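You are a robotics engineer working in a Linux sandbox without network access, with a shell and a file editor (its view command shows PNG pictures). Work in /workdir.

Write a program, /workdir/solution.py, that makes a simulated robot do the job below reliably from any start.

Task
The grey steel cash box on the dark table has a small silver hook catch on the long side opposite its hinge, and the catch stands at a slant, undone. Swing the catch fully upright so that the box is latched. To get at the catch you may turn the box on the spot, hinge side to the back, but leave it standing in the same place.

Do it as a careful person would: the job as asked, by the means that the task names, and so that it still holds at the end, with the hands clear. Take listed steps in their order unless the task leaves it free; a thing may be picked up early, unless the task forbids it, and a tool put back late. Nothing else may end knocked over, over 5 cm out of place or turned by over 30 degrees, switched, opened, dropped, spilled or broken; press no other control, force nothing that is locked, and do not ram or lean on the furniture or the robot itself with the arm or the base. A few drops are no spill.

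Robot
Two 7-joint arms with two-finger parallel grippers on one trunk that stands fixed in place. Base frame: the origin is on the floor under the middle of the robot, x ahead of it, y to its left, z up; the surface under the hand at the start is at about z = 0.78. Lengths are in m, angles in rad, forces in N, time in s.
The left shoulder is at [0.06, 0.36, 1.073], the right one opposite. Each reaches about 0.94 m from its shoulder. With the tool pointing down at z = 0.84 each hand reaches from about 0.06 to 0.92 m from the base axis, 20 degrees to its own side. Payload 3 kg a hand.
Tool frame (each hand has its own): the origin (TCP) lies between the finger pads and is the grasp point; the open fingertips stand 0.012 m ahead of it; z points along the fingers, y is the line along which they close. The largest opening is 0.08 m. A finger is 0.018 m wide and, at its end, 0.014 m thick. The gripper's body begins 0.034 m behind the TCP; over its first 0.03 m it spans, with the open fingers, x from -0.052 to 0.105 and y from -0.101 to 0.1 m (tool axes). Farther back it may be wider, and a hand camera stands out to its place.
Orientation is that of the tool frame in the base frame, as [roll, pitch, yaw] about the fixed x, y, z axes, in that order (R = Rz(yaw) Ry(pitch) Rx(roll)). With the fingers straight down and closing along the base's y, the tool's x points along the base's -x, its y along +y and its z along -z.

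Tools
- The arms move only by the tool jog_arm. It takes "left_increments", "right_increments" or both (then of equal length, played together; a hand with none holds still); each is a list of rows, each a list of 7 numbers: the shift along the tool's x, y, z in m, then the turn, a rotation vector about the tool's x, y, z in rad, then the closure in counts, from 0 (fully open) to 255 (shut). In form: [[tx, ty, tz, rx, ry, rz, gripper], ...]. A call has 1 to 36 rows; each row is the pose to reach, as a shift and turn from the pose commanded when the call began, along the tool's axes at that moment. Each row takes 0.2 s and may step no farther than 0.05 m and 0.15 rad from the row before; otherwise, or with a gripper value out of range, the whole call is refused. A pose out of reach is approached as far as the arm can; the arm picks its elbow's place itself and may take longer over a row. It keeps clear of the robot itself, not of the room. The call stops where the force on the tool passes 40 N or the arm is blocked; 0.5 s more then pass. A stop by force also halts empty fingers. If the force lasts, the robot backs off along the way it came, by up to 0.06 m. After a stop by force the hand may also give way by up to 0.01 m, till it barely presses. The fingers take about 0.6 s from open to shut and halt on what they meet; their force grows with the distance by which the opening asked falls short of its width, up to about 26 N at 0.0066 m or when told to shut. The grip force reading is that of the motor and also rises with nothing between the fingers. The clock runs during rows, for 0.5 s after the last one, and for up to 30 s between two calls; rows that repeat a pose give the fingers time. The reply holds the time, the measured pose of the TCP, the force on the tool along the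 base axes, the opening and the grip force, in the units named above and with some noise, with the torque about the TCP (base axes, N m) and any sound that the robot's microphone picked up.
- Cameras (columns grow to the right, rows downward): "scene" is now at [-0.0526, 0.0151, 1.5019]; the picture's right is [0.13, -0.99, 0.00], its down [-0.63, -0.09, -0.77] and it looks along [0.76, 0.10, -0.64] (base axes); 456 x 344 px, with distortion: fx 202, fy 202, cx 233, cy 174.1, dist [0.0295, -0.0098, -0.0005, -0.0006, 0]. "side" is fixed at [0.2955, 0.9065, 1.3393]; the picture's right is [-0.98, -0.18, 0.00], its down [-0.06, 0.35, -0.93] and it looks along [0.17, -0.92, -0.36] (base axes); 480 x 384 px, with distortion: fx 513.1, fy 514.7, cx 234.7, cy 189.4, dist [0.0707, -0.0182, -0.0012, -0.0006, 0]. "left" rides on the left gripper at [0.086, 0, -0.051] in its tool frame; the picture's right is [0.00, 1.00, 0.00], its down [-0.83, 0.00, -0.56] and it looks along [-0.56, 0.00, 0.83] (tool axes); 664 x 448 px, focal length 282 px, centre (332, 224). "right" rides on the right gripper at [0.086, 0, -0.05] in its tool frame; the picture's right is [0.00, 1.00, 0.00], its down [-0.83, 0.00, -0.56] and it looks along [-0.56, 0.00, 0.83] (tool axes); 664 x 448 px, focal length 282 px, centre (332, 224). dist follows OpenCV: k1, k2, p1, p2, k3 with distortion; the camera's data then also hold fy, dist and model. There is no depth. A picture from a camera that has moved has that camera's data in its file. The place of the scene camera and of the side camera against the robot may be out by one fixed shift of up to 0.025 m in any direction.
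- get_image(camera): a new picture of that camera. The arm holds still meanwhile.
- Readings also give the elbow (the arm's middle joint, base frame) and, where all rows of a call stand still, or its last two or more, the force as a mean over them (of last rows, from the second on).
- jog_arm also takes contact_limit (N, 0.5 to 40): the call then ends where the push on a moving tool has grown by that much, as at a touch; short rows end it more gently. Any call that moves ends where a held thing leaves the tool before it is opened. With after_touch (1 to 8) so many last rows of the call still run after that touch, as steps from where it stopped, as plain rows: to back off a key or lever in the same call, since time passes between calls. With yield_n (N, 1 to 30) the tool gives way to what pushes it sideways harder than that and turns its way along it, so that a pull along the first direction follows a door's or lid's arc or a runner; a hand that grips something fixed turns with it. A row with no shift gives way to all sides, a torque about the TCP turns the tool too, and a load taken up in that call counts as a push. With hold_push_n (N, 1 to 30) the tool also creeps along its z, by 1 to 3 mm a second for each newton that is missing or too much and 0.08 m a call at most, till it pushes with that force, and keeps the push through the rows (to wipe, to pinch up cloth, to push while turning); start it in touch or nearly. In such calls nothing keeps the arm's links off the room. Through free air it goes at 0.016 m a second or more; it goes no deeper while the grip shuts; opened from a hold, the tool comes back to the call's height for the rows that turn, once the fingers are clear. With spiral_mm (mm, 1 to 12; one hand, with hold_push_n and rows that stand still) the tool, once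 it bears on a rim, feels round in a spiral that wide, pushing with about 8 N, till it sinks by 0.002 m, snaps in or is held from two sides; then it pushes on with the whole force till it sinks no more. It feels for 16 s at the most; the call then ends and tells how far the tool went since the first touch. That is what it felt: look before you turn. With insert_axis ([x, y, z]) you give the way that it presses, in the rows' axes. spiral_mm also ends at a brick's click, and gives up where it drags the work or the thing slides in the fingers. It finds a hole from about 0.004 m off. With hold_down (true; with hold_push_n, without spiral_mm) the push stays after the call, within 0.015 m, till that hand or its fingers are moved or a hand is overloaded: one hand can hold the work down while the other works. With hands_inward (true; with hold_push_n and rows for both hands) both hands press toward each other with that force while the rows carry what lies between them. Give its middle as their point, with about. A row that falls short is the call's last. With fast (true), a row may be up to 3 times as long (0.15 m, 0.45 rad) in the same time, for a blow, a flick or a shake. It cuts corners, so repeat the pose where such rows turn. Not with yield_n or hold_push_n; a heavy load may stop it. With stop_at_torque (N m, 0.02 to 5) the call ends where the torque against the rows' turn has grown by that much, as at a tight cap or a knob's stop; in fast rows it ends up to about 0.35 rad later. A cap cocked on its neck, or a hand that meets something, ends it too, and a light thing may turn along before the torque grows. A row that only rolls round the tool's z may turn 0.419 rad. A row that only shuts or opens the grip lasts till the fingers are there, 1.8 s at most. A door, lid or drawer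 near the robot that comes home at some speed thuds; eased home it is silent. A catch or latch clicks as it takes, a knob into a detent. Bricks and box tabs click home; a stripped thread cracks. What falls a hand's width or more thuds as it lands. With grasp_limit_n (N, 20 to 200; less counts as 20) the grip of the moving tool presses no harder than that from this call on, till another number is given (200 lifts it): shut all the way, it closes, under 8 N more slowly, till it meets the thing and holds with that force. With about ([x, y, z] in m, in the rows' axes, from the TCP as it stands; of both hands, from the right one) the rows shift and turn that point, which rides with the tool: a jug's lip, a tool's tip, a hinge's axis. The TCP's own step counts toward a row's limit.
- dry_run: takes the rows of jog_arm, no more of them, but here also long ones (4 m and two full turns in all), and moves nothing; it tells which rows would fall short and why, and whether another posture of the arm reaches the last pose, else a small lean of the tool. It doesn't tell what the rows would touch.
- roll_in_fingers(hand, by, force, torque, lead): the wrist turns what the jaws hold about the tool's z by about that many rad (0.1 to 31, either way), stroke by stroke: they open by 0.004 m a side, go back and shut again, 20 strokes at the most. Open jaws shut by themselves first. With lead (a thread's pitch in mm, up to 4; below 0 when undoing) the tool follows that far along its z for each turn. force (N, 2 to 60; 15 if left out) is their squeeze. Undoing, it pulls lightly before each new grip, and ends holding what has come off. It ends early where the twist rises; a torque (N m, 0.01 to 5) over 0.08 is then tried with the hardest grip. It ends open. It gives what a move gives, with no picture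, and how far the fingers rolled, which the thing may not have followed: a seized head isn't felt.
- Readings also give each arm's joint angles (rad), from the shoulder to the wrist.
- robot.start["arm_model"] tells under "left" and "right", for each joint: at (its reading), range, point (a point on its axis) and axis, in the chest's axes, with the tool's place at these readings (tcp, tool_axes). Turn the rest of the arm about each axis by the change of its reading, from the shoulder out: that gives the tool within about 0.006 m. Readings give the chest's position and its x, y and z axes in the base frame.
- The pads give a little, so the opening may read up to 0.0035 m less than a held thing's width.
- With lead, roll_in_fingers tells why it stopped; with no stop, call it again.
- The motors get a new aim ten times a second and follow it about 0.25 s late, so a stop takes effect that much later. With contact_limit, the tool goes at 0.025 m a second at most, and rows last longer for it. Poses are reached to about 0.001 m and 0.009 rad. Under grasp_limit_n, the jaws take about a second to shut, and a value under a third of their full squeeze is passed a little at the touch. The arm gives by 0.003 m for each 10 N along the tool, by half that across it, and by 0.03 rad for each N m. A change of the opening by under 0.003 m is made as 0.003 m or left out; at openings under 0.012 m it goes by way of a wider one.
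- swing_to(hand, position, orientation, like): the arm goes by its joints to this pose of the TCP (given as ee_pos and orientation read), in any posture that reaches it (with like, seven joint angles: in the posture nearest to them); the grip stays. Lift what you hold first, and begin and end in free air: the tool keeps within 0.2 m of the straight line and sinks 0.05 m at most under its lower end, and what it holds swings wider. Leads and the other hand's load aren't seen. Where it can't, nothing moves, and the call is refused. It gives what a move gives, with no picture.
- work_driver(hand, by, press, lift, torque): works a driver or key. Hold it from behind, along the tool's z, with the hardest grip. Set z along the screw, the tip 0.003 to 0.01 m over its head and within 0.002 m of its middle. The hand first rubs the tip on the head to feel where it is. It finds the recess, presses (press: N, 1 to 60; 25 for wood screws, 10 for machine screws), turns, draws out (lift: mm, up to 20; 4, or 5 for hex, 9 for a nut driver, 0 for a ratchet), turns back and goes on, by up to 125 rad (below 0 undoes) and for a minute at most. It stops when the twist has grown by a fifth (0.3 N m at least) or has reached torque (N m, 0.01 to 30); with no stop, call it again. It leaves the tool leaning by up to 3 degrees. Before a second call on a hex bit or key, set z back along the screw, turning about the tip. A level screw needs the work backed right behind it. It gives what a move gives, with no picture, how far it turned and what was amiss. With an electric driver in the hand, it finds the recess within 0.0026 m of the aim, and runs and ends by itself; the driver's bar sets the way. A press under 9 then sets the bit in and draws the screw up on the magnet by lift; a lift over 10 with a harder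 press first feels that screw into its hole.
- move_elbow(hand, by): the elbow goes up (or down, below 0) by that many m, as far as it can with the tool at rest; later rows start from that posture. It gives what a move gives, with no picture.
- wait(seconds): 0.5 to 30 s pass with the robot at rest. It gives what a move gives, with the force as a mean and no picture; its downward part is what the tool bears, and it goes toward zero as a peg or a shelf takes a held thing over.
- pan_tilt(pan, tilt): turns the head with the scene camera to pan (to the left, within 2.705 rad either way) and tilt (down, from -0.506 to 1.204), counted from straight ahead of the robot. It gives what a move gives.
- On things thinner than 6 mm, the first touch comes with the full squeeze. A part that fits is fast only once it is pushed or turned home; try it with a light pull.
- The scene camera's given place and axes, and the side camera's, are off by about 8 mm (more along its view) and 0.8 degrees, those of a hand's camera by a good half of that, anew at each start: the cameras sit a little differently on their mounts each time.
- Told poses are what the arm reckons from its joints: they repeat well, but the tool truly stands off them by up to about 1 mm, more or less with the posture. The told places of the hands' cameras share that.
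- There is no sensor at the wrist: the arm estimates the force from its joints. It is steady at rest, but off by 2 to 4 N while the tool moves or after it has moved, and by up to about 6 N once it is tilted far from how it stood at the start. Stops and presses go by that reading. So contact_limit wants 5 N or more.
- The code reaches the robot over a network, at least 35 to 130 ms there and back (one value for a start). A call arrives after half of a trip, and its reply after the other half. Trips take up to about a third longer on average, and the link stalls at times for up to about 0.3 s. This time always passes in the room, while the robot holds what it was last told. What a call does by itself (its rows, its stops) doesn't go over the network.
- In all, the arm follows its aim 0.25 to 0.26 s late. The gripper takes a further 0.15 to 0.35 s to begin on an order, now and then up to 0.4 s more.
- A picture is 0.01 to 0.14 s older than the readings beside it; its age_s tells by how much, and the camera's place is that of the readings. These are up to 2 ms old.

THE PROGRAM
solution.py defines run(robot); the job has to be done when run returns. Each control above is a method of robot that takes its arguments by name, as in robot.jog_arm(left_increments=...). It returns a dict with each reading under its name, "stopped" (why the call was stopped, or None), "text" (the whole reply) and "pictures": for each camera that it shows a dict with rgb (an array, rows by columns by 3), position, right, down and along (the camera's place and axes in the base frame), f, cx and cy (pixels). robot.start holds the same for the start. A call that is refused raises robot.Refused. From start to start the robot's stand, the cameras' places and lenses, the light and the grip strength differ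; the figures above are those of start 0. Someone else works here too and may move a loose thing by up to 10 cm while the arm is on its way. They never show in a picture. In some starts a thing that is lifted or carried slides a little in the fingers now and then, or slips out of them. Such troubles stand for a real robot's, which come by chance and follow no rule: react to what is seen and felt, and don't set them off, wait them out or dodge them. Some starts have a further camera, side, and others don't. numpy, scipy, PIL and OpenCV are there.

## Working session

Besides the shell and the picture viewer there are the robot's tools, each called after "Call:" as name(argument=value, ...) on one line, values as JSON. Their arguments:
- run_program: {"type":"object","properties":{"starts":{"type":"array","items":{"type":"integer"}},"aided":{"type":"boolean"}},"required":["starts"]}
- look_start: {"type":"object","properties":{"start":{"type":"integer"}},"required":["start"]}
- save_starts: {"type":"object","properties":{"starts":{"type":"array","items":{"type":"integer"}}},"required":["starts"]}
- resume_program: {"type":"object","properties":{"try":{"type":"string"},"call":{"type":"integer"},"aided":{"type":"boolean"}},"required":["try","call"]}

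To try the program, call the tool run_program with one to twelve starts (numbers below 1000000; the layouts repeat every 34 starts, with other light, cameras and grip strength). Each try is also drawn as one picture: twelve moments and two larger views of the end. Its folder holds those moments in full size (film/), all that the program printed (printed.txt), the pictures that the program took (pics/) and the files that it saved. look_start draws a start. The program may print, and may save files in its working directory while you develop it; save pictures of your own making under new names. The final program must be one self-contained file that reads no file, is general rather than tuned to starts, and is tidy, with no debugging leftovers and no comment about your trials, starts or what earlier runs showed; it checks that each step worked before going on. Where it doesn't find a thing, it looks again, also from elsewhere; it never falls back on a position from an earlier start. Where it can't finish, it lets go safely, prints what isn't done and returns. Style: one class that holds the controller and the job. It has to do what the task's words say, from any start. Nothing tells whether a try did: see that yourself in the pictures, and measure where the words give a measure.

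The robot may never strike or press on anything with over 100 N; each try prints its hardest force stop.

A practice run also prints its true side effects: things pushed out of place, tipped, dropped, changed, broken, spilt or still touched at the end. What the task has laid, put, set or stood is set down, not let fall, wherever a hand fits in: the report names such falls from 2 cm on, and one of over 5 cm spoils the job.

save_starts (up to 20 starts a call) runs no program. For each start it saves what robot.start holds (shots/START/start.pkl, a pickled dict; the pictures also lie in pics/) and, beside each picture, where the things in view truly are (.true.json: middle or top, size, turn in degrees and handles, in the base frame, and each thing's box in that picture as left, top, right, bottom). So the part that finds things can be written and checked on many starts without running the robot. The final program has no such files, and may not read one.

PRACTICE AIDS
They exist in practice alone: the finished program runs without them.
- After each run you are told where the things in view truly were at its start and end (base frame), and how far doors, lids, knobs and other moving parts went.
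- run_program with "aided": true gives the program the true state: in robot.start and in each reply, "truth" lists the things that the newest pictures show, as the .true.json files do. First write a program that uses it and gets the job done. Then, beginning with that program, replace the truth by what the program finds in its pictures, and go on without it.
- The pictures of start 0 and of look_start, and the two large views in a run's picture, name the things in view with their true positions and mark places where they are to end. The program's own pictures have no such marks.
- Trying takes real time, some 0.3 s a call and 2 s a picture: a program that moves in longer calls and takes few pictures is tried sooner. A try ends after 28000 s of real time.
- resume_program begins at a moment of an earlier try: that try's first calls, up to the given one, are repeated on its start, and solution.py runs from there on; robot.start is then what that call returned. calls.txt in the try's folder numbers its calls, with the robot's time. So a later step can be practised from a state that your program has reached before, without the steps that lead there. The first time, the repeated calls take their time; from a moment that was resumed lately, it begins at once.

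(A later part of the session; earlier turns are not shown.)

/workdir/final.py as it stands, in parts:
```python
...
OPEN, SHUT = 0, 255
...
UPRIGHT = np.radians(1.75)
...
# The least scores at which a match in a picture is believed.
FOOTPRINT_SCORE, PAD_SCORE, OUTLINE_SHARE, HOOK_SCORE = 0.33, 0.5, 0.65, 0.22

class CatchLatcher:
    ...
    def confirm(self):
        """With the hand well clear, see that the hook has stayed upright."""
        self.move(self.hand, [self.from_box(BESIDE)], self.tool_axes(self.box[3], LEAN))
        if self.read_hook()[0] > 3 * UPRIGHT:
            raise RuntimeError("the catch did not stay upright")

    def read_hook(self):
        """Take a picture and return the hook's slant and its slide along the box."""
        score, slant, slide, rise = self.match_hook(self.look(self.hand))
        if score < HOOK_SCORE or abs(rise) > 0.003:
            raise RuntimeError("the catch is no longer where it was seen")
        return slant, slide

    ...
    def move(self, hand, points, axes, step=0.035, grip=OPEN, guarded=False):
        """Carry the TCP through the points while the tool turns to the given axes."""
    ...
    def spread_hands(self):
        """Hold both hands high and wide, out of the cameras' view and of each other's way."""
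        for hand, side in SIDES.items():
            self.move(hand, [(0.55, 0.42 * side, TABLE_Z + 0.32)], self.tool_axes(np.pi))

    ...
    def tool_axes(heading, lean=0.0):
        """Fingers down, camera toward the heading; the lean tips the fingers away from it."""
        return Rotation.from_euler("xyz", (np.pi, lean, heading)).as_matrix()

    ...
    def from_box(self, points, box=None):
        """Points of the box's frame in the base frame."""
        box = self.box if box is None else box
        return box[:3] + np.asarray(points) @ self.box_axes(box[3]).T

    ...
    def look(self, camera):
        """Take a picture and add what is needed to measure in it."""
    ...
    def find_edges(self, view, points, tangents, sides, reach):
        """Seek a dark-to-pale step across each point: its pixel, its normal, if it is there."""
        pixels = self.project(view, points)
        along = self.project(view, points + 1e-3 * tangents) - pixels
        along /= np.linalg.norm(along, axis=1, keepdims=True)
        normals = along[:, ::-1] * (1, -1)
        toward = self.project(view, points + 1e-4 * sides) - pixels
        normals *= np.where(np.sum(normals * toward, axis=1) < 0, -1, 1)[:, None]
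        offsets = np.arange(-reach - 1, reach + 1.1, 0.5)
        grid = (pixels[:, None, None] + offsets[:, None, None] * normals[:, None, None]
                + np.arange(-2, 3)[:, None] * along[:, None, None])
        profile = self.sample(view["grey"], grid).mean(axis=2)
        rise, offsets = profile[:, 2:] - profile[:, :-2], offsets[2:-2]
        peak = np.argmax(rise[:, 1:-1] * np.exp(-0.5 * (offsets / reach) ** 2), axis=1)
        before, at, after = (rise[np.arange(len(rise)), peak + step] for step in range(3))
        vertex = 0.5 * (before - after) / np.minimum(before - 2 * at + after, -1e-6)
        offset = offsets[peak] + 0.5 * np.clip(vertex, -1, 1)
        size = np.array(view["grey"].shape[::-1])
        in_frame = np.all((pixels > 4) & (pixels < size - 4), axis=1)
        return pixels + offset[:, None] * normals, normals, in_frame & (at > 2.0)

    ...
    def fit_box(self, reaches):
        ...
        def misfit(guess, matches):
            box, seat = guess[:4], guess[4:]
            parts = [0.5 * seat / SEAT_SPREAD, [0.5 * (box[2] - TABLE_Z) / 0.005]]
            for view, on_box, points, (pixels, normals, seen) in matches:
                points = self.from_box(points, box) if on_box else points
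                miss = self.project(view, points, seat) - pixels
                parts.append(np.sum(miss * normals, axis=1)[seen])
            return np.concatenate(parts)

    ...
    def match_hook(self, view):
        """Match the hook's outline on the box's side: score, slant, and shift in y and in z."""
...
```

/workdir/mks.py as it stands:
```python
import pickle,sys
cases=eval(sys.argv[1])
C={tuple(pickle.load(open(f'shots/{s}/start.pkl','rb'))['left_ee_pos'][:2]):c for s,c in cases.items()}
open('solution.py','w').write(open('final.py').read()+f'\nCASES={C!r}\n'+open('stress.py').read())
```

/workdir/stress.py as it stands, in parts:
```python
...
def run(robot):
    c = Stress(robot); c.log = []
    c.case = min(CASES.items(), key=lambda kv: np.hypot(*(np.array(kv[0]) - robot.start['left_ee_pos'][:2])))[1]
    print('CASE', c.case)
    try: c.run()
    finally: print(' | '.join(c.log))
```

Call:
run_program(starts=[26,27,28,29,30,31,32,33,34,35], aided=true)

```text
start 26: the program ran to its end; ended at 43 s after 22 calls; force stops 0; side effects: none; picture: runs/008_start26/film.png
truly, at the start (base frame, m): cash box catch middle [0.488, -0.012, 0.821], turned to 42.0 degrees (shut 0.0, open 80.0); storage box left latch middle [0.769, -0.336, 0.926], turned to -0.0 degrees (shut 0.0, open 120.0); cash box lid middle [0.6, -0.049, 0.861], turned to -0.0 degrees (shut 0.0, open 105.0); cash box middle [0.6, -0.05, 0.806], turned -150.0 degrees; storage box middle [0.78, -0.481, 0.855], turned -86.0 degrees; puzzle cube top layer middle [0.653, -0.552, 0.828], turned to 0.0 degrees (shut 0.0, open 360.0); puzzle cube middle layer middle [0.653, -0.552, 0.808], turned to 0.0 degrees (shut 0.0, open 360.0); puzzle cube middle [0.653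, -0.552, 0.789], turned -69.0 degrees; storage box right latch middle [0.791, -0.629, 0.927], turned to 11.0 degrees (shut 0.0, open 120.0)
truly, at the end (base frame, m): cash box catch middle [0.496, -0.006, 0.827], turned to 0.0 degrees (shut 0.0, open 80.0); cash box lid middle [0.6, -0.049, 0.861], turned to -0.0 degrees (shut 0.0, open 105.0); storage box left latch middle [0.769, -0.336, 0.926], turned to -0.0 degrees (shut 0.0, open 120.0); cash box middle [0.601, -0.05, 0.806], turned -150.0 degrees; puzzle cube top layer middle [0.653, -0.552, 0.828], turned to 0.0 degrees (shut 0.0, open 360.0); puzzle cube middle layer middle [0.653, -0.552, 0.808], turned to 0.0 degrees (shut 0.0, open 360.0); storage box middle [0.78, -0.481, 0.855], turned -86.0 degrees; puzzle cube middle [0.653, -0.552, 0.789], turned -69.0 degrees; storage box right latch middle [0.791, -0.629, 0.927], turned to 11.0 degrees (shut 0.0, open 120.0); hand fan rotor middle [0.666, -0.623, 0.795], turned to 0.0 degrees (shut 0.0, open 360.0); hand fan middle [0.664, -0.659, 0.802], turned -93.0 degrees; hand fan button middle [0.662, -0.701, 0.814], slid to -0.0 (shut 0.0, open 0.001)
truly, parts that move: cash box catch turns from 0 (shut) to 80 (open) degrees: 42 at the start, -0 to 42 on the way, 0 at the end; storage box left latch turns from 0 (shut) to 120 (open) degrees: -0 at the start, -0 to -0 on the way, -0 at the end; cash box lid turns from 0 (shut) to 105 (open) degrees: -0 at the start, -0 to -0 on the way, -0 at the end; puzzle cube top layer turns from 0 (shut) to 360 (open) degrees: 0 at the start, 0 to 0 on the way, 0 at the end; puzzle cube middle layer turns from 0 (shut) to 360 (open) degrees: 0 at the start, 0 to 0 on the way, 0 at the end; storage box right latch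 turns from 0 (shut) to 120 (open) degrees: 11 at the start, 11 to 11 on the way, 11 at the end; hand fan rotor turns from 0 (shut) to 360 (open) degrees: 0 at the start, 0 to 0 on the way, 0 at the end; hand fan button slides from 0 (shut) to 1 (open) mm: -0 at the start, -0 to -0 on the way, -0 at the end
CASE ('sight', (-0.08, 0.06, 0.3))
The catch stands upright; the box is latched.
scene[[0.59, -0.06]] | FAULT | survey left | left[[0.6, -0.05]] | left[[0.6, -0.05], [0.25, -0.36]] | sh1.00 | sh1.00 | sh0.99 | hook 0.57 42.0d -0.9 1.8 | hook 0.60 41.0d -0.3 0.6 | sweep | hook 0.69 42.0d 0.6 0.3 | hook 0.67 0.0d -1.2 0.6 | hook 0.57 -1.0d 0.3 0.0

start 27: the program ran to its end; ended at 54 s after 28 calls; force stops 0; side effects: none; picture: runs/008_start27/film.png
truly, at the start (base frame, m): cash box catch middle [0.438, -0.012, 0.821], turned to 42.0 degrees (shut 0.0, open 80.0); storage box left latch middle [0.719, -0.336, 0.926], turned to -0.0 degrees (shut 0.0, open 120.0); cash box lid middle [0.55, -0.049, 0.861], turned to -0.0 degrees (shut 0.0, open 105.0); cash box middle [0.55, -0.05, 0.806], turned -150.0 degrees; storage box middle [0.73, -0.481, 0.855], turned -86.0 degrees; puzzle cube top layer middle [0.603, -0.552, 0.828], turned to 0.0 degrees (shut 0.0, open 360.0); puzzle cube middle layer middle [0.603, -0.552, 0.808], turned to 0.0 degrees (shut 0.0, open 360.0); puzzle cube middle [0.603, -0.552, 0.789], turned -69.0 degrees; hand fan rotor middle [0.617, -0.622, 0.795], turned to 0.0 degrees (shut 0.0, open 360.0)
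truly, at the end (base frame, m): cash box catch middle [0.446, -0.007, 0.827], turned to 0.0 degrees (shut 0.0, open 80.0); storage box left latch middle [0.719, -0.336, 0.926], turned to -0.0 degrees (shut 0.0, open 120.0); cash box lid middle [0.55, -0.049, 0.861], turned to -0.0 degrees (shut 0.0, open 105.0); puzzle cube top layer middle [0.603, -0.552, 0.828], turned to 0.0 degrees (shut 0.0, open 360.0); storage box middle [0.73, -0.481, 0.855], turned -86.0 degrees; cash box middle [0.55, -0.05, 0.806], turned -150.0 degrees; puzzle cube middle layer middle [0.603, -0.552, 0.808], turned to 0.0 degrees (shut 0.0, open 360.0); storage box right latch middle [0.741, -0.629, 0.927], turned to 11.0 degrees (shut 0.0, open 120.0); puzzle cube middle [0.603, -0.552, 0.789], turned -69.0 degrees; hand fan rotor middle [0.617, -0.622, 0.795], turned to 0.0 degrees (shut 0.0, open 360.0); hand fan middle [0.615, -0.659, 0.802], turned -93.0 degrees; hand fan button middle [0.612, -0.7, 0.814], slid to -0.0 (shut 0.0, open 0.001); eraser middle [0.655, -0.714, 0.786], turned -102.0 degrees
truly, parts that move: cash box catch turns from 0 (shut) to 80 (open) degrees: 42 at the start, -0 to 42 on the way, 0 at the end; storage box left latch turns from 0 (shut) to 120 (open) degrees: -0 at the start, -0 to -0 on the way, -0 at the end; cash box lid turns from 0 (shut) to 105 (open) degrees: -0 at the start, -0 to -0 on the way, -0 at the end; puzzle cube top layer turns from 0 (shut) to 360 (open) degrees: 0 at the start, 0 to 0 on the way, 0 at the end; puzzle cube middle layer turns from 0 (shut) to 360 (open) degrees: 0 at the start, 0 to 0 on the way, 0 at the end; hand fan rotor turns from 0 (shut) to 360 (open) degrees: 0 at the start, 0 to 0 on the way, 0 at the end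; storage box right latch turns from 0 (shut) to 120 (open) degrees: 11 at the start, 11 to 11 on the way, 11 at the end; hand fan button slides from 0 (shut) to 1 (open) mm: -0 at the start, -0 to -0 on the way, -0 at the end
CASE ('survey', (-0.1, 0, 0))
Backing off: the box is no longer where it was seen.
The catch stands upright; the box is latched.
scene[[0.55, -0.05]] | survey left | left[[0.55, -0.05]] | sh1.00 | FAULT | sh1.00 | sh0.17 | scene[[0.55, -0.05]] | survey left | left[[0.55, -0.05]] | sh0.98 | sh0.98 | sh0.99 | hook 0.48 40.0d -1.5 0.3 | hook 0.52 42.5d 0.0 0.6 | sweep | hook 0.62 41.5d 0.9 -0.3 | hook 0.55 -1.0d -0.3 0.6 | hook 0.51 -0.5d -0.6 1.5

start 28: the program ran to its end; ended at 55 s after 28 calls; force stops 0; side effects: none; picture: runs/008_start28/film.png
truly, at the start (base frame, m): cash box catch middle [0.488, -0.012, 0.821], turned to 42.0 degrees (shut 0.0, open 80.0); cash box lid middle [0.6, -0.049, 0.861], turned to -0.0 degrees (shut 0.0, open 105.0); storage box left latch middle [0.769, -0.336, 0.926], turned to -0.0 degrees (shut 0.0, open 120.0); cash box middle [0.6, -0.05, 0.806], turned -150.0 degrees; puzzle cube top layer middle [0.653, -0.552, 0.828], turned to 0.0 degrees (shut 0.0, open 360.0); puzzle cube middle layer middle [0.653, -0.552, 0.808], turned to 0.0 degrees (shut 0.0, open 360.0); storage box middle [0.78, -0.481, 0.855], turned -86.0 degrees; puzzle cube middle [0.653, -0.552, 0.789], turned -69.0 degrees; charging stand middle [0.85, 0.5, 0.826], turned -90.0 degrees; hand fan rotor middle [0.666, -0.623, 0.795], turned to 0.0 degrees (shut 0.0, open 360.0)
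truly, at the end (base frame, m): cash box catch middle [0.497, -0.006, 0.827], turned to 0.0 degrees (shut 0.0, open 80.0); cash box lid middle [0.601, -0.049, 0.861], turned to -0.0 degrees (shut 0.0, open 105.0); storage box left latch middle [0.769, -0.336, 0.926], turned to -0.0 degrees (shut 0.0, open 120.0); cash box middle [0.601, -0.049, 0.806], turned -150.0 degrees; puzzle cube top layer middle [0.653, -0.552, 0.828], turned to 0.0 degrees (shut 0.0, open 360.0); puzzle cube middle layer middle [0.653, -0.552, 0.808], turned to 0.0 degrees (shut 0.0, open 360.0); storage box middle [0.78, -0.481, 0.855], turned -86.0 degrees; puzzle cube middle [0.653, -0.552, 0.789], turned -69.0 degrees; storage box right latch middle [0.791, -0.629, 0.927], turned to 11.0 degrees (shut 0.0, open 120.0); hand fan rotor middle [0.666, -0.623, 0.795], turned to 0.0 degrees (shut 0.0, open 360.0); hand fan middle [0.664, -0.659, 0.802], turned -93.0 degrees; hand fan button middle [0.662, -0.701, 0.814], slid to -0.0 (shut 0.0, open 0.001)
truly, parts that move: cash box catch turns from 0 (shut) to 80 (open) degrees: 42 at the start, -0 to 42 on the way, 0 at the end; cash box lid turns from 0 (shut) to 105 (open) degrees: -0 at the start, -0 to -0 on the way, -0 at the end; storage box left latch turns from 0 (shut) to 120 (open) degrees: -0 at the start, -0 to -0 on the way, -0 at the end; puzzle cube top layer turns from 0 (shut) to 360 (open) degrees: 0 at the start, 0 to 0 on the way, 0 at the end; puzzle cube middle layer turns from 0 (shut) to 360 (open) degrees: 0 at the start, 0 to 0 on the way, 0 at the end; hand fan rotor turns from 0 (shut) to 360 (open) degrees: 0 at the start, 0 to 0 on the way, 0 at the end; storage box right latch turns from 0 (shut) to 120 (open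) degrees: 11 at the start, 11 to 11 on the way, 11 at the end; hand fan button slides from 0 (shut) to 1 (open) mm: -0 at the start, -0 to -0 on the way, -0 at the end
CASE ('survey', (0, 0.012, 0))
Backing off: the box is no longer where it was seen.
The catch stands upright; the box is latched.
scene[[0.59, -0.05]] | survey left | left[[0.6, -0.05], [0.24, -0.37]] | sh1.00 | FAULT | sh1.00 | sh0.35 | scene[[0.59, -0.05]] | survey left | left[[0.6, -0.05], [0.24, -0.38]] | sh1.00 | sh1.00 | sh1.00 | hook 0.52 41.5d -0.6 2.1 | hook 0.49 42.0d -0.9 0.6 | sweep | hook 0.59 42.0d 0.9 -0.6 | hook 0.57 -1.0d -1.2 -0.3 | hook 0.56 -0.5d -0.3 0.9

start 29: the program ran to its end; ended at 66 s after 33 calls; force stops 0; side effects: none; picture: runs/008_start29/film.png
truly, at the start (base frame, m): cash box catch middle [0.438, -0.012, 0.821], turned to 42.0 degrees (shut 0.0, open 80.0); storage box left latch middle [0.719, -0.336, 0.926], turned to -0.0 degrees (shut 0.0, open 120.0); cash box lid middle [0.55, -0.049, 0.861], turned to -0.0 degrees (shut 0.0, open 105.0); cash box middle [0.55, -0.05, 0.806], turned -150.0 degrees; storage box middle [0.73, -0.481, 0.855], turned -86.0 degrees; puzzle cube top layer middle [0.603, -0.552, 0.828], turned to 0.0 degrees (shut 0.0, open 360.0); puzzle cube middle layer middle [0.603, -0.552, 0.808], turned to 0.0 degrees (shut 0.0, open 360.0); puzzle cube middle [0.603, -0.552, 0.789], turned -69.0 degrees
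truly, at the end (base frame, m): cash box catch middle [0.447, -0.012, 0.827], turned to 0.0 degrees (shut 0.0, open 80.0); storage box left latch middle [0.719, -0.336, 0.926], turned to -0.0 degrees (shut 0.0, open 120.0); cash box lid middle [0.552, -0.053, 0.861], turned to -0.0 degrees (shut 0.0, open 105.0); puzzle cube top layer middle [0.603, -0.552, 0.828], turned to 0.0 degrees (shut 0.0, open 360.0); storage box middle [0.73, -0.481, 0.855], turned -86.0 degrees; cash box middle [0.552, -0.054, 0.806], turned -149.0 degrees; puzzle cube middle layer middle [0.603, -0.552, 0.808], turned to 0.0 degrees (shut 0.0, open 360.0); storage box right latch middle [0.741, -0.629, 0.927], turned to 11.0 degrees (shut 0.0, open 120.0); puzzle cube middle [0.603, -0.552, 0.789], turned -69.0 degrees; hand fan rotor middle [0.616, -0.623, 0.795], turned to 0.0 degrees (shut 0.0, open 360.0); hand fan middle [0.614, -0.659, 0.802], turned -93.0 degrees; hand fan button middle [0.612, -0.701, 0.814], slid to -0.0 (shut 0.0, open 0.001); eraser middle [0.655, -0.714, 0.786], turned -102.0 degrees
truly, parts that move: cash box catch turns from 0 (shut) to 80 (open) degrees: 42 at the start, -0 to 42 on the way, 0 at the end; storage box left latch turns from 0 (shut) to 120 (open) degrees: -0 at the start, -0 to -0 on the way, -0 at the end; cash box lid turns from 0 (shut) to 105 (open) degrees: -0 at the start, -0 to -0 on the way, -0 at the end; puzzle cube top layer turns from 0 (shut) to 360 (open) degrees: 0 at the start, 0 to 0 on the way, 0 at the end; puzzle cube middle layer turns from 0 (shut) to 360 (open) degrees: 0 at the start, 0 to 0 on the way, 0 at the end; storage box right latch turns from 0 (shut) to 120 (open) degrees: 11 at the start, 11 to 11 on the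 way, 11 at the end; hand fan rotor turns from 0 (shut) to 360 (open) degrees: 0 at the start, 0 to 0 on the way, 0 at the end; hand fan button slides from 0 (shut) to 1 (open) mm: -0 at the start, -0 to -0 on the way, -0 at the end
CASE ('side', (-0.07, 0, 0))
Backing off: the left hand fell short (stopped in row 8 (left hand): the force on the tool changed by as much as was asked; the commanded pose now lies on the row's line, as far along as the tool got).
The catch stands upright; the box is latched.
scene[[0.51, -0.06]] | survey left | left[[0.55, -0.05]] | left[[0.55, -0.05]] | sh0.99 | sh0.99 | sh0.99 | hook 0.57 41.5d -1.5 0.3 | FAULT | scene[[0.51, -0.06]] | survey left | left[[0.56, -0.05]] | left[[0.55, -0.05]] | sh1.00 | sh1.00 | sh0.99 | hook 0.56 42.0d -0.6 2.1 | hook 0.58 42.0d 0.3 0.6 | sweep | hook 0.73 42.0d 0.0 -0.3 | hook 0.64 0.0d -0.6 -0.3 | hook 0.62 -0.5d -0.3 1.2

start 30: the program ran to its end; ended at 66 s after 30 calls; force stops 0; side effects: none; picture: runs/008_start30/film.png
truly, at the start (base frame, m): cash box catch middle [0.488, -0.012, 0.821], turned to 42.0 degrees (shut 0.0, open 80.0); cash box lid middle [0.6, -0.049, 0.861], turned to -0.0 degrees (shut 0.0, open 105.0); storage box left latch middle [0.769, -0.336, 0.926], turned to -0.0 degrees (shut 0.0, open 120.0); cash box middle [0.6, -0.05, 0.806], turned -150.0 degrees; charging stand middle [0.85, 0.5, 0.826], turned -90.0 degrees; storage box middle [0.78, -0.481, 0.855], turned -86.0 degrees; puzzle cube top layer middle [0.653, -0.552, 0.828], turned to 0.0 degrees (shut 0.0, open 360.0); puzzle cube middle layer middle [0.653, -0.552, 0.808], turned to 0.0 degrees (shut 0.0, open 360.0); puzzle cube middle [0.653, -0.552, 0.789], turned -69.0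 degrees
truly, at the end (base frame, m): cash box catch middle [0.497, -0.007, 0.827], turned to 0.0 degrees (shut 0.0, open 80.0); cash box lid middle [0.6, -0.049, 0.861], turned to -0.0 degrees (shut 0.0, open 105.0); storage box left latch middle [0.769, -0.336, 0.926], turned to -0.0 degrees (shut 0.0, open 120.0); cash box middle [0.601, -0.05, 0.806], turned -150.0 degrees; puzzle cube top layer middle [0.653, -0.552, 0.828], turned to 0.0 degrees (shut 0.0, open 360.0); puzzle cube middle layer middle [0.653, -0.552, 0.808], turned to 0.0 degrees (shut 0.0, open 360.0); storage box middle [0.78, -0.481, 0.855], turned -86.0 degrees; puzzle cube middle [0.653, -0.552, 0.789], turned -69.0 degrees; storage box right latch middle [0.791, -0.629, 0.927], turned to 11.0 degrees (shut 0.0, open 120.0); hand fan rotor middle [0.666, -0.623, 0.795], turned to 0.0 degrees (shut 0.0, open 360.0); hand fan middle [0.664, -0.659, 0.802], turned -93.0 degrees; hand fan button middle [0.662, -0.701, 0.814], slid to -0.0 (shut 0.0, open 0.001)
truly, parts that move: cash box catch turns from 0 (shut) to 80 (open) degrees: 42 at the start, -0 to 42 on the way, 0 at the end; cash box lid turns from 0 (shut) to 105 (open) degrees: -0 at the start, -0 to -0 on the way, -0 at the end; storage box left latch turns from 0 (shut) to 120 (open) degrees: -0 at the start, -0 to -0 on the way, -0 at the end; puzzle cube top layer turns from 0 (shut) to 360 (open) degrees: 0 at the start, 0 to 0 on the way, 0 at the end; puzzle cube middle layer turns from 0 (shut) to 360 (open) degrees: 0 at the start, 0 to 0 on the way, 0 at the end; storage box right latch turns from 0 (shut) to 120 (open) degrees: 11 at the start, 11 to 11 on the way, 11 at the end; hand fan rotor turns from 0 (shut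) to 360 (open) degrees: 0 at the start, 0 to 0 on the way, 0 at the end; hand fan button slides from 0 (shut) to 1 (open) mm: -0 at the start, -0 to -0 on the way, -0 at the end
CASE ('side', (-0.035, 0.02, 0))
Backing off: the catch is no longer where it was seen.
The catch stands upright; the box is latched.
scene[[0.58, -0.05]] | survey left | left[[0.6, -0.05]] | sh1.00 | sh1.00 | sh0.99 | hook 0.49 40.0d -1.5 0.0 | FAULT | hook 0.12 43.0d -6.3 -6.6 | scene[[0.58, -0.05]] | survey left | left[[0.6, -0.05]] | sh1.00 | sh1.00 | sh0.99 | hook 0.52 41.5d -1.5 0.6 | hook 0.54 42.0d -0.6 0.3 | sweep | hook 0.63 41.5d 0.9 -0.3 | hook 0.64 -1.0d -0.3 0.0 | hook 0.54 0.0d -1.8 1.5

start 31: the program ran to its end; ended at 63 s after 30 calls; force stops 0; side effects: none; picture: runs/008_start31/film.png
truly, at the start (base frame, m): cash box catch middle [0.488, -0.012, 0.821], turned to 42.0 degrees (shut 0.0, open 80.0); cash box lid middle [0.6, -0.049, 0.861], turned to -0.0 degrees (shut 0.0, open 105.0); storage box left latch middle [0.769, -0.336, 0.926], turned to -0.0 degrees (shut 0.0, open 120.0); cash box middle [0.6, -0.05, 0.806], turned -150.0 degrees; charging stand middle [0.85, 0.5, 0.826], turned -90.0 degrees; puzzle cube top layer middle [0.653, -0.552, 0.828], turned to 0.0 degrees (shut 0.0, open 360.0); puzzle cube middle layer middle [0.653, -0.552, 0.808], turned to 0.0 degrees (shut 0.0, open 360.0); puzzle cube middle [0.653, -0.552, 0.789], turned -69.0 degrees; storage box middle [0.78, -0.481, 0.855], turned -86.0 degrees
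truly, at the end (base frame, m): cash box catch middle [0.496, -0.006, 0.827], turned to 0.0 degrees (shut 0.0, open 80.0); cash box lid middle [0.6, -0.049, 0.861], turned to -0.0 degrees (shut 0.0, open 105.0); storage box left latch middle [0.769, -0.336, 0.926], turned to -0.0 degrees (shut 0.0, open 120.0); cash box middle [0.601, -0.05, 0.806], turned -150.0 degrees; puzzle cube top layer middle [0.653, -0.552, 0.828], turned to 0.0 degrees (shut 0.0, open 360.0); puzzle cube middle layer middle [0.653, -0.552, 0.808], turned to 0.0 degrees (shut 0.0, open 360.0); storage box middle [0.78, -0.481, 0.855], turned -86.0 degrees; puzzle cube middle [0.653, -0.552, 0.789], turned -69.0 degrees; storage box right latch middle [0.791, -0.629, 0.927], turned to 11.0 degrees (shut 0.0, open 120.0); hand fan rotor middle [0.667, -0.622, 0.795], turned to 0.0 degrees (shut 0.0, open 360.0); hand fan middle [0.665, -0.659, 0.802], turned -93.0 degrees; hand fan button middle [0.662, -0.7, 0.814], slid to -0.0 (shut 0.0, open 0.001)
truly, parts that move: cash box catch turns from 0 (shut) to 80 (open) degrees: 42 at the start, -0 to 42 on the way, 0 at the end; cash box lid turns from 0 (shut) to 105 (open) degrees: -0 at the start, -0 to -0 on the way, -0 at the end; storage box left latch turns from 0 (shut) to 120 (open) degrees: -0 at the start, -0 to -0 on the way, -0 at the end; puzzle cube top layer turns from 0 (shut) to 360 (open) degrees: 0 at the start, 0 to 0 on the way, 0 at the end; puzzle cube middle layer turns from 0 (shut) to 360 (open) degrees: 0 at the start, 0 to 0 on the way, 0 at the end; storage box right latch turns from 0 (shut) to 120 (open) degrees: 11 at the start, 11 to 11 on the way, 11 at the end; hand fan rotor turns from 0 (shut) to 360 (open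) degrees: 0 at the start, 0 to 0 on the way, 0 at the end; hand fan button slides from 0 (shut) to 1 (open) mm: -0 at the start, -0 to -0 on the way, -0 at the end
CASE ('side', (0.012, 0, 0))
Backing off: the catch is no longer where it was seen.
The catch stands upright; the box is latched.
scene[[0.59, -0.06]] | survey left | left[[0.6, -0.05], [0.24, -0.38]] | sh1.00 | sh1.00 | sh0.99 | hook 0.37 44.5d -0.9 0.3 | FAULT | hook 0.41 42.0d -1.8 3.3 | scene[[0.59, -0.06]] | survey left | left[[0.6, -0.05]] | sh1.00 | sh1.00 | sh0.99 | hook 0.42 42.0d -1.2 1.8 | hook 0.43 42.0d -1.8 0.3 | sweep | hook 0.57 41.5d 1.2 -0.9 | hook 0.56 -0.5d -0.3 -0.3 | hook 0.49 1.0d -0.6 2.1

start 32: the program ran to its end; ended at 40 s after 20 calls; force stops 0; side effects: none; picture: runs/008_start32/film.png
truly, at the start (base frame, m): cash box catch middle [0.488, -0.012, 0.821], turned to 42.0 degrees (shut 0.0, open 80.0); storage box left latch middle [0.769, -0.336, 0.926], turned to -0.0 degrees (shut 0.0, open 120.0); storage box middle [0.78, -0.481, 0.855], turned -86.0 degrees; cash box lid middle [0.6, -0.049, 0.861], turned to -0.0 degrees (shut 0.0, open 105.0); puzzle cube top layer middle [0.653, -0.552, 0.828], turned to 0.0 degrees (shut 0.0, open 360.0); puzzle cube middle layer middle [0.653, -0.552, 0.808], turned to 0.0 degrees (shut 0.0, open 360.0); puzzle cube middle [0.653, -0.552, 0.789], turned -69.0 degrees; cash box middle [0.6, -0.05, 0.806], turned -150.0 degrees; storage box right latch middle [0.791, -0.629, 0.927], turned to 11.0 degrees (shut 0.0, open 120.0); hand fan rotor middle [0.666, -0.623, 0.795], turned to 0.0 degrees (shut 0.0, open 360.0); hand fan middle [0.664, -0.659, 0.802], turned -93.0 degrees
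truly, at the end (base frame, m): cash box catch middle [0.499, -0.012, 0.827], turned to 0.0 degrees (shut 0.0, open 80.0); cash box lid middle [0.604, -0.052, 0.861], turned to -0.0 degrees (shut 0.0, open 105.0); storage box left latch middle [0.769, -0.336, 0.926], turned to -0.0 degrees (shut 0.0, open 120.0); cash box middle [0.605, -0.053, 0.806], turned -149.0 degrees; puzzle cube top layer middle [0.653, -0.552, 0.828], turned to 0.0 degrees (shut 0.0, open 360.0); puzzle cube middle layer middle [0.653, -0.552, 0.808], turned to 0.0 degrees (shut 0.0, open 360.0); storage box middle [0.78, -0.481, 0.855], turned -86.0 degrees; puzzle cube middle [0.653, -0.552, 0.789], turned -69.0 degrees; storage box right latch middle [0.791, -0.629, 0.927], turned to 11.0 degrees (shut 0.0, open 120.0); hand fan rotor middle [0.666, -0.623, 0.795], turned to 0.0 degrees (shut 0.0, open 360.0); hand fan middle [0.664, -0.659, 0.802], turned -93.0 degrees; hand fan button middle [0.662, -0.701, 0.814], slid to -0.0 (shut 0.0, open 0.001)
truly, parts that move: cash box catch turns from 0 (shut) to 80 (open) degrees: 42 at the start, -0 to 42 on the way, 0 at the end; storage box left latch turns from 0 (shut) to 120 (open) degrees: -0 at the start, -0 to -0 on the way, -0 at the end; cash box lid turns from 0 (shut) to 105 (open) degrees: -0 at the start, -0 to -0 on the way, -0 at the end; puzzle cube top layer turns from 0 (shut) to 360 (open) degrees: 0 at the start, 0 to 0 on the way, 0 at the end; puzzle cube middle layer turns from 0 (shut) to 360 (open) degrees: 0 at the start, 0 to 0 on the way, 0 at the end; storage box right latch turns from 0 (shut) to 120 (open) degrees: 11 at the start, 11 to 11 on the way, 11 at the end; hand fan rotor turns from 0 (shut) to 360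 (open) degrees: 0 at the start, 0 to 0 on the way, 0 at the end; hand fan button slides from 0 (shut) to 1 (open) mm: -0 at the start, -0 to -0 on the way, -0 at the end
CASE ('close', (-0.008, 0, 0))
The catch stands upright; the box is latched.
scene[[0.62, -0.05]] | survey left | left[[0.6, -0.05], [0.27, -0.4]] | sh1.00 | sh1.00 | sh0.99 | hook 0.37 41.5d -2.1 0.0 | hook 0.42 42.5d -0.6 0.3 | FAULT | sweep | hook 0.45 41.0d -1.5 -2.1 | hook 0.47 -1.0d -0.9 -1.2 | hook 0.47 1.0d -0.6 0.6

start 33: the program ran to its end; ended at 54 s after 27 calls; force stops 0; side effects: none; picture: runs/008_start33/film.png
truly, at the start (base frame, m): cash box catch middle [0.488, -0.012, 0.821], turned to 42.0 degrees (shut 0.0, open 80.0); storage box left latch middle [0.769, -0.336, 0.926], turned to -0.0 degrees (shut 0.0, open 120.0); cash box lid middle [0.6, -0.049, 0.861], turned to -0.0 degrees (shut 0.0, open 105.0); cash box middle [0.6, -0.05, 0.806], turned -150.0 degrees; storage box middle [0.78, -0.481, 0.855], turned -86.0 degrees; puzzle cube top layer middle [0.653, -0.552, 0.828], turned to 0.0 degrees (shut 0.0, open 360.0); puzzle cube middle layer middle [0.653, -0.552, 0.808], turned to 0.0 degrees (shut 0.0, open 360.0); puzzle cube middle [0.653, -0.552, 0.789], turned -69.0 degrees; storage box right latch middle [0.791, -0.629, 0.927], turned to 11.0 degrees (shut 0.0, open 120.0); hand fan rotor middle [0.666, -0.623, 0.795], turned to 0.0 degrees (shut 0.0, open 360.0)
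truly, at the end (base frame, m): cash box catch middle [0.496, -0.007, 0.827], turned to 0.0 degrees (shut 0.0, open 80.0); cash box lid middle [0.6, -0.049, 0.861], turned to -0.0 degrees (shut 0.0, open 105.0); storage box left latch middle [0.769, -0.336, 0.926], turned to -0.0 degrees (shut 0.0, open 120.0); cash box middle [0.6, -0.05, 0.806], turned -150.0 degrees; puzzle cube top layer middle [0.653, -0.552, 0.828], turned to 0.0 degrees (shut 0.0, open 360.0); puzzle cube middle layer middle [0.653, -0.552, 0.808], turned to 0.0 degrees (shut 0.0, open 360.0); storage box middle [0.78, -0.481, 0.855], turned -86.0 degrees; puzzle cube middle [0.653, -0.552, 0.789], turned -69.0 degrees; storage box right latch middle [0.791, -0.629, 0.927], turned to 11.0 degrees (shut 0.0, open 120.0); hand fan rotor middle [0.666, -0.623, 0.795], turned to 0.0 degrees (shut 0.0, open 360.0); hand fan middle [0.664, -0.659, 0.802], turned -93.0 degrees; hand fan button middle [0.662, -0.701, 0.814], slid to -0.0 (shut 0.0, open 0.001)
truly, parts that move: cash box catch turns from 0 (shut) to 80 (open) degrees: 42 at the start, -0 to 42 on the way, 0 at the end; storage box left latch turns from 0 (shut) to 120 (open) degrees: -0 at the start, -0 to -0 on the way, -0 at the end; cash box lid turns from 0 (shut) to 105 (open) degrees: -0 at the start, -0 to -0 on the way, -0 at the end; puzzle cube top layer turns from 0 (shut) to 360 (open) degrees: 0 at the start, 0 to 0 on the way, 0 at the end; puzzle cube middle layer turns from 0 (shut) to 360 (open) degrees: 0 at the start, 0 to 0 on the way, 0 at the end; storage box right latch turns from 0 (shut) to 120 (open) degrees: 11 at the start, 11 to 11 on the way, 11 at the end; hand fan rotor turns from 0 (shut) to 360 (open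) degrees: 0 at the start, 0 to 0 on the way, 0 at the end; hand fan button slides from 0 (shut) to 1 (open) mm: -0 at the start, -0 to -0 on the way, -0 at the end
CASE ('far', None)
The catch stands upright; the box is latched.
scene[[0.59, -0.06]] | survey right | right[[0.6, -0.05]] | sh1.00 | sh1.00 | sh1.00 | hook 0.06 83.5d 2.1 -6.0 | survey left | left[[0.6, -0.05], [0.25, -0.36]] | sh0.99 | sh0.99 | sh0.98 | hook 0.46 41.5d -1.8 0.6 | hook 0.48 41.0d -0.3 -0.3 | sweep | hook 0.60 41.0d 0.3 -0.6 | hook 0.54 -1.0d 0.0 0.0 | hook 0.50 -0.5d -0.9 0.9

start 34: the program ran to its end; ended at 40 s after 20 calls; force stops 0; side effects: none; picture: runs/008_start34/film.png
truly, at the start (base frame, m): cash box catch middle [0.488, -0.062, 0.821], turned to 42.0 degrees (shut 0.0, open 80.0); storage box left latch middle [0.769, -0.386, 0.926], turned to -0.0 degrees (shut 0.0, open 120.0); puzzle cube top layer middle [0.653, -0.602, 0.828], turned to 0.0 degrees (shut 0.0, open 360.0); puzzle cube middle layer middle [0.653, -0.602, 0.808], turned to 0.0 degrees (shut 0.0, open 360.0); storage box middle [0.78, -0.531, 0.855], turned -86.0 degrees; puzzle cube middle [0.653, -0.602, 0.789], turned -69.0 degrees; cash box lid middle [0.599, -0.099, 0.861], turned to -0.0 degrees (shut 0.0, open 105.0); cash box middle [0.6, -0.1, 0.806], turned -150.0 degrees; hand fan rotor middle [0.666, -0.673, 0.795], turned to 0.0 degrees (shut 0.0, open 360.0); storage box right latch middle [0.791, -0.679, 0.927], turned to 11.0 degrees (shut 0.0, open 120.0); hand fan middle [0.664, -0.709, 0.802], turned -93.0 degrees
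truly, at the end (base frame, m): cash box catch middle [0.496, -0.057, 0.827], turned to 0.0 degrees (shut 0.0, open 80.0); cash box lid middle [0.6, -0.099, 0.861], turned to -0.0 degrees (shut 0.0, open 105.0); cash box middle [0.6, -0.1, 0.806], turned -150.0 degrees; charging stand middle [0.85, 0.45, 0.826], turned -90.0 degrees
truly, parts that move: cash box catch turns from 0 (shut) to 80 (open) degrees: 42 at the start, -0 to 42 on the way, 0 at the end; storage box left latch turns from 0 (shut) to 120 (open) degrees: -0 at the start, -0 to -0 on the way, -0 at the end; puzzle cube top layer turns from 0 (shut) to 360 (open) degrees: 0 at the start, 0 to 0 on the way, 0 at the end; puzzle cube middle layer turns from 0 (shut) to 360 (open) degrees: 0 at the start, 0 to 0 on the way, 0 at the end; cash box lid turns from 0 (shut) to 105 (open) degrees: -0 at the start, -0 to -0 on the way, -0 at the end; hand fan rotor turns from 0 (shut) to 360 (open) degrees: 0 at the start, 0 to 0 on the way, 0 at the end; storage box right latch turns from 0 (shut) to 120 (open) degrees: 11 at the start, 11 to 11 on the way, 11 at the end
CASE ('right', None)
The catch stands upright; the box is latched.
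scene[[0.57, -0.09]] | survey right | right[[0.6, -0.1]] | sh1.00 | sh1.00 | sh1.00 | hook 0.49 39.5d -0.3 1.2 | hook 0.63 42.0d -0.6 1.2 | sweep | hook 0.65 41.5d 0.6 -0.3 | hook 0.65 -1.0d -0.3 0.6 | hook 0.42 -0.5d -0.3 1.5

start 35: the program ran to its end; ended at 105 s after 52 calls; force stops 0; side effects: none; picture: runs/008_start35/film.png
truly, at the start (base frame, m): cash box catch middle [0.438, -0.012, 0.821], turned to 42.0 degrees (shut 0.0, open 80.0); storage box left latch middle [0.719, -0.336, 0.926], turned to -0.0 degrees (shut 0.0, open 120.0); cash box lid middle [0.55, -0.049, 0.861], turned to -0.0 degrees (shut 0.0, open 105.0); storage box middle [0.73, -0.481, 0.855], turned -86.0 degrees; cash box middle [0.55, -0.05, 0.806], turned -150.0 degrees; puzzle cube top layer middle [0.603, -0.552, 0.828], turned to 0.0 degrees (shut 0.0, open 360.0); puzzle cube middle layer middle [0.603, -0.552, 0.808], turned to 0.0 degrees (shut 0.0, open 360.0); puzzle cube middle [0.603, -0.552, 0.789], turned -69.0 degrees; charging stand middle [0.8, 0.5, 0.826], turned -90.0 degrees; storage box right latch middle [0.741, -0.629, 0.927], turned to 11.0 degrees (shut 0.0, open 120.0); hand fan rotor middle [0.616, -0.623, 0.795], turned to 0.0 degrees (shut 0.0, open 360.0)
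truly, at the end (base frame, m): cash box catch middle [0.447, -0.006, 0.827], turned to 0.0 degrees (shut 0.0, open 80.0); storage box left latch middle [0.719, -0.336, 0.926], turned to -0.0 degrees (shut 0.0, open 120.0); cash box lid middle [0.55, -0.049, 0.861], turned to -0.0 degrees (shut 0.0, open 105.0); puzzle cube top layer middle [0.603, -0.552, 0.828], turned to 0.0 degrees (shut 0.0, open 360.0); storage box middle [0.73, -0.481, 0.855], turned -86.0 degrees; cash box middle [0.551, -0.05, 0.806], turned -150.0 degrees; puzzle cube middle layer middle [0.603, -0.552, 0.808], turned to 0.0 degrees (shut 0.0, open 360.0); storage box right latch middle [0.741, -0.629, 0.927], turned to 11.0 degrees (shut 0.0, open 120.0); puzzle cube middle [0.603, -0.552, 0.789], turned -69.0 degrees; hand fan rotor middle [0.616, -0.623, 0.795], turned to 0.0 degrees (shut 0.0, open 360.0); hand fan middle [0.614, -0.659, 0.802], turned -93.0 degrees; hand fan button middle [0.612, -0.701, 0.814], slid to -0.0 (shut 0.0, open 0.001); eraser middle [0.655, -0.714, 0.786], turned -102.0 degrees
truly, parts that move: cash box catch turns from 0 (shut) to 80 (open) degrees: 42 at the start, -0 to 42 on the way, 0 at the end; storage box left latch turns from 0 (shut) to 120 (open) degrees: -0 at the start, -0 to -0 on the way, -0 at the end; cash box lid turns from 0 (shut) to 105 (open) degrees: -0 at the start, -0 to -0 on the way, -0 at the end; puzzle cube top layer turns from 0 (shut) to 360 (open) degrees: 0 at the start, 0 to 0 on the way, 0 at the end; puzzle cube middle layer turns from 0 (shut) to 360 (open) degrees: 0 at the start, 0 to 0 on the way, 0 at the end; storage box right latch turns from 0 (shut) to 120 (open) degrees: 11 at the start, 11 to 11 on the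 way, 11 at the end; hand fan rotor turns from 0 (shut) to 360 (open) degrees: 0 at the start, 0 to 0 on the way, 0 at the end; hand fan button slides from 0 (shut) to 1 (open) mm: -0 at the start, -0 to -0 on the way, -0 at the end
CASE ('blind', None)
Backing off: the catch is no longer where it was seen.
The catch stands upright; the box is latched.
scene[[0.54, -0.04]] | scene[[0.54, -0.04]] | scene[[0.53, -0.04]] | scene[[0.55, -0.05]] | left[[0.55, -0.05]] | survey left | left[[0.55, -0.05]] | sh0.98 | sh0.98 | sh0.97 | hook 0.46 41.0d -0.9 1.8 | hook 0.53 42.0d -0.6 0.3 | sweep | hook 0.63 41.5d 0.9 0.0 | hook 0.56 -0.5d -1.2 0.3 | hook 0.47 1.0d -1.2 3.3 | scene[[0.55, -0.05]] | scene[[0.54, -0.04]] | scene[[0.53, -0.04]] | scene[[0.55, -0.05]] | left[[0.55, -0.05]] | survey left | left[[0.55, -0.05]] | sh1.00 | sh1.00 | sh0.98 | hook 0.47 1.0d -1.5 2.4 | hook 0.54 -0.5d -0.3 0.0 | hook 0.49 2.5d -1.5 2.7
```

```bash
cd /workdir && python3 - <<'E'
s=open('final.py').read()
def rep(a,b):
    global s
    assert s.count(a)==1,a
    s=s.replace(a,b)
rep("""        if self.read_hook()[0] > 3 * UPRIGHT:
            raise RuntimeError("the catch did not stay upright")
""","""        score, slant, _, _ = self.match_hook(self.look(self.hand))
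        if score < HOOK_SCORE or slant > 3 * UPRIGHT:
            raise RuntimeError("the catch was not seen to stay upright")
""")
rep('''"""Take a picture and return the hook's slant and its slide along the box."""''','''"""Take a picture from close by; return the hook's slant and its slide along the box."""''')
rep("0.33, 0.5, 0.65, 0.22","0.33, 0.5, 0.6, 0.2")
rep("""        rise, offsets = profile[:, 2:] - profile[:, :-2], offsets[2:-2]
""","""        rise, offsets = profile[:, 2:] - profile[:, :-2], offsets[2:-2]
        # A step the other way round counts half: the background may be the pale floor.
        rise = np.maximum(rise, -0.5 * rise)
""")
rep('''"""Seek a dark-to-pale step across each point: its pixel, its normal, if it is there."""''','''"""Seek a step in brightness across each point: its pixel, its normal, if it is there."""''')
rep("from_box(points, box) if on_box","from_box(points, box) if on_box")
open('final.py','w').write(s)
t=open('stress.py').read()
t=t.replace("    print('CASE', c.case)\n","""    print('CASE', c.case)
    if c.case[0] == 'shove':
        b = {t['name']: t for t in robot.start['truth']}['cash box']
        c.box = np.array([*b['centre'][:2], .78, np.radians(b['yaw'] - 90)])
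        a, e = c.case[1]; c.spread_hands(); R = c.tool_axes(np.pi)
        hand = 'left' if c.from_box((*a, 0))[1] > -0.12 else 'right'
        back = np.array(e) + .15 * (np.array(a) - e)
        for p, st in (((*a, .2), .035), ((*a, .072), .02), ((*e, .072), .008), ((*back, .072), .01), ((*back, .27), .03)):
            c.move(hand, [c.from_box(p)], R, step=st, grip=SHUT)
""")
open('stress.py','w').write(t)
E
python3 mks.py "{26:('shove',((-.12,0),(.0,0))),27:('shove',((0,-.16),(0,-.06))),28:('shove',((0,.16),(0,.04))),30:('shove',((.12,-.07),(.0,-.07))),31:('shove',((-.12,-.08),(-.03,-.08))),32:('shove',((-.12,.08),(-.02,.08)))}"; python3 -c "import solution"
```

```text
(no output)
```

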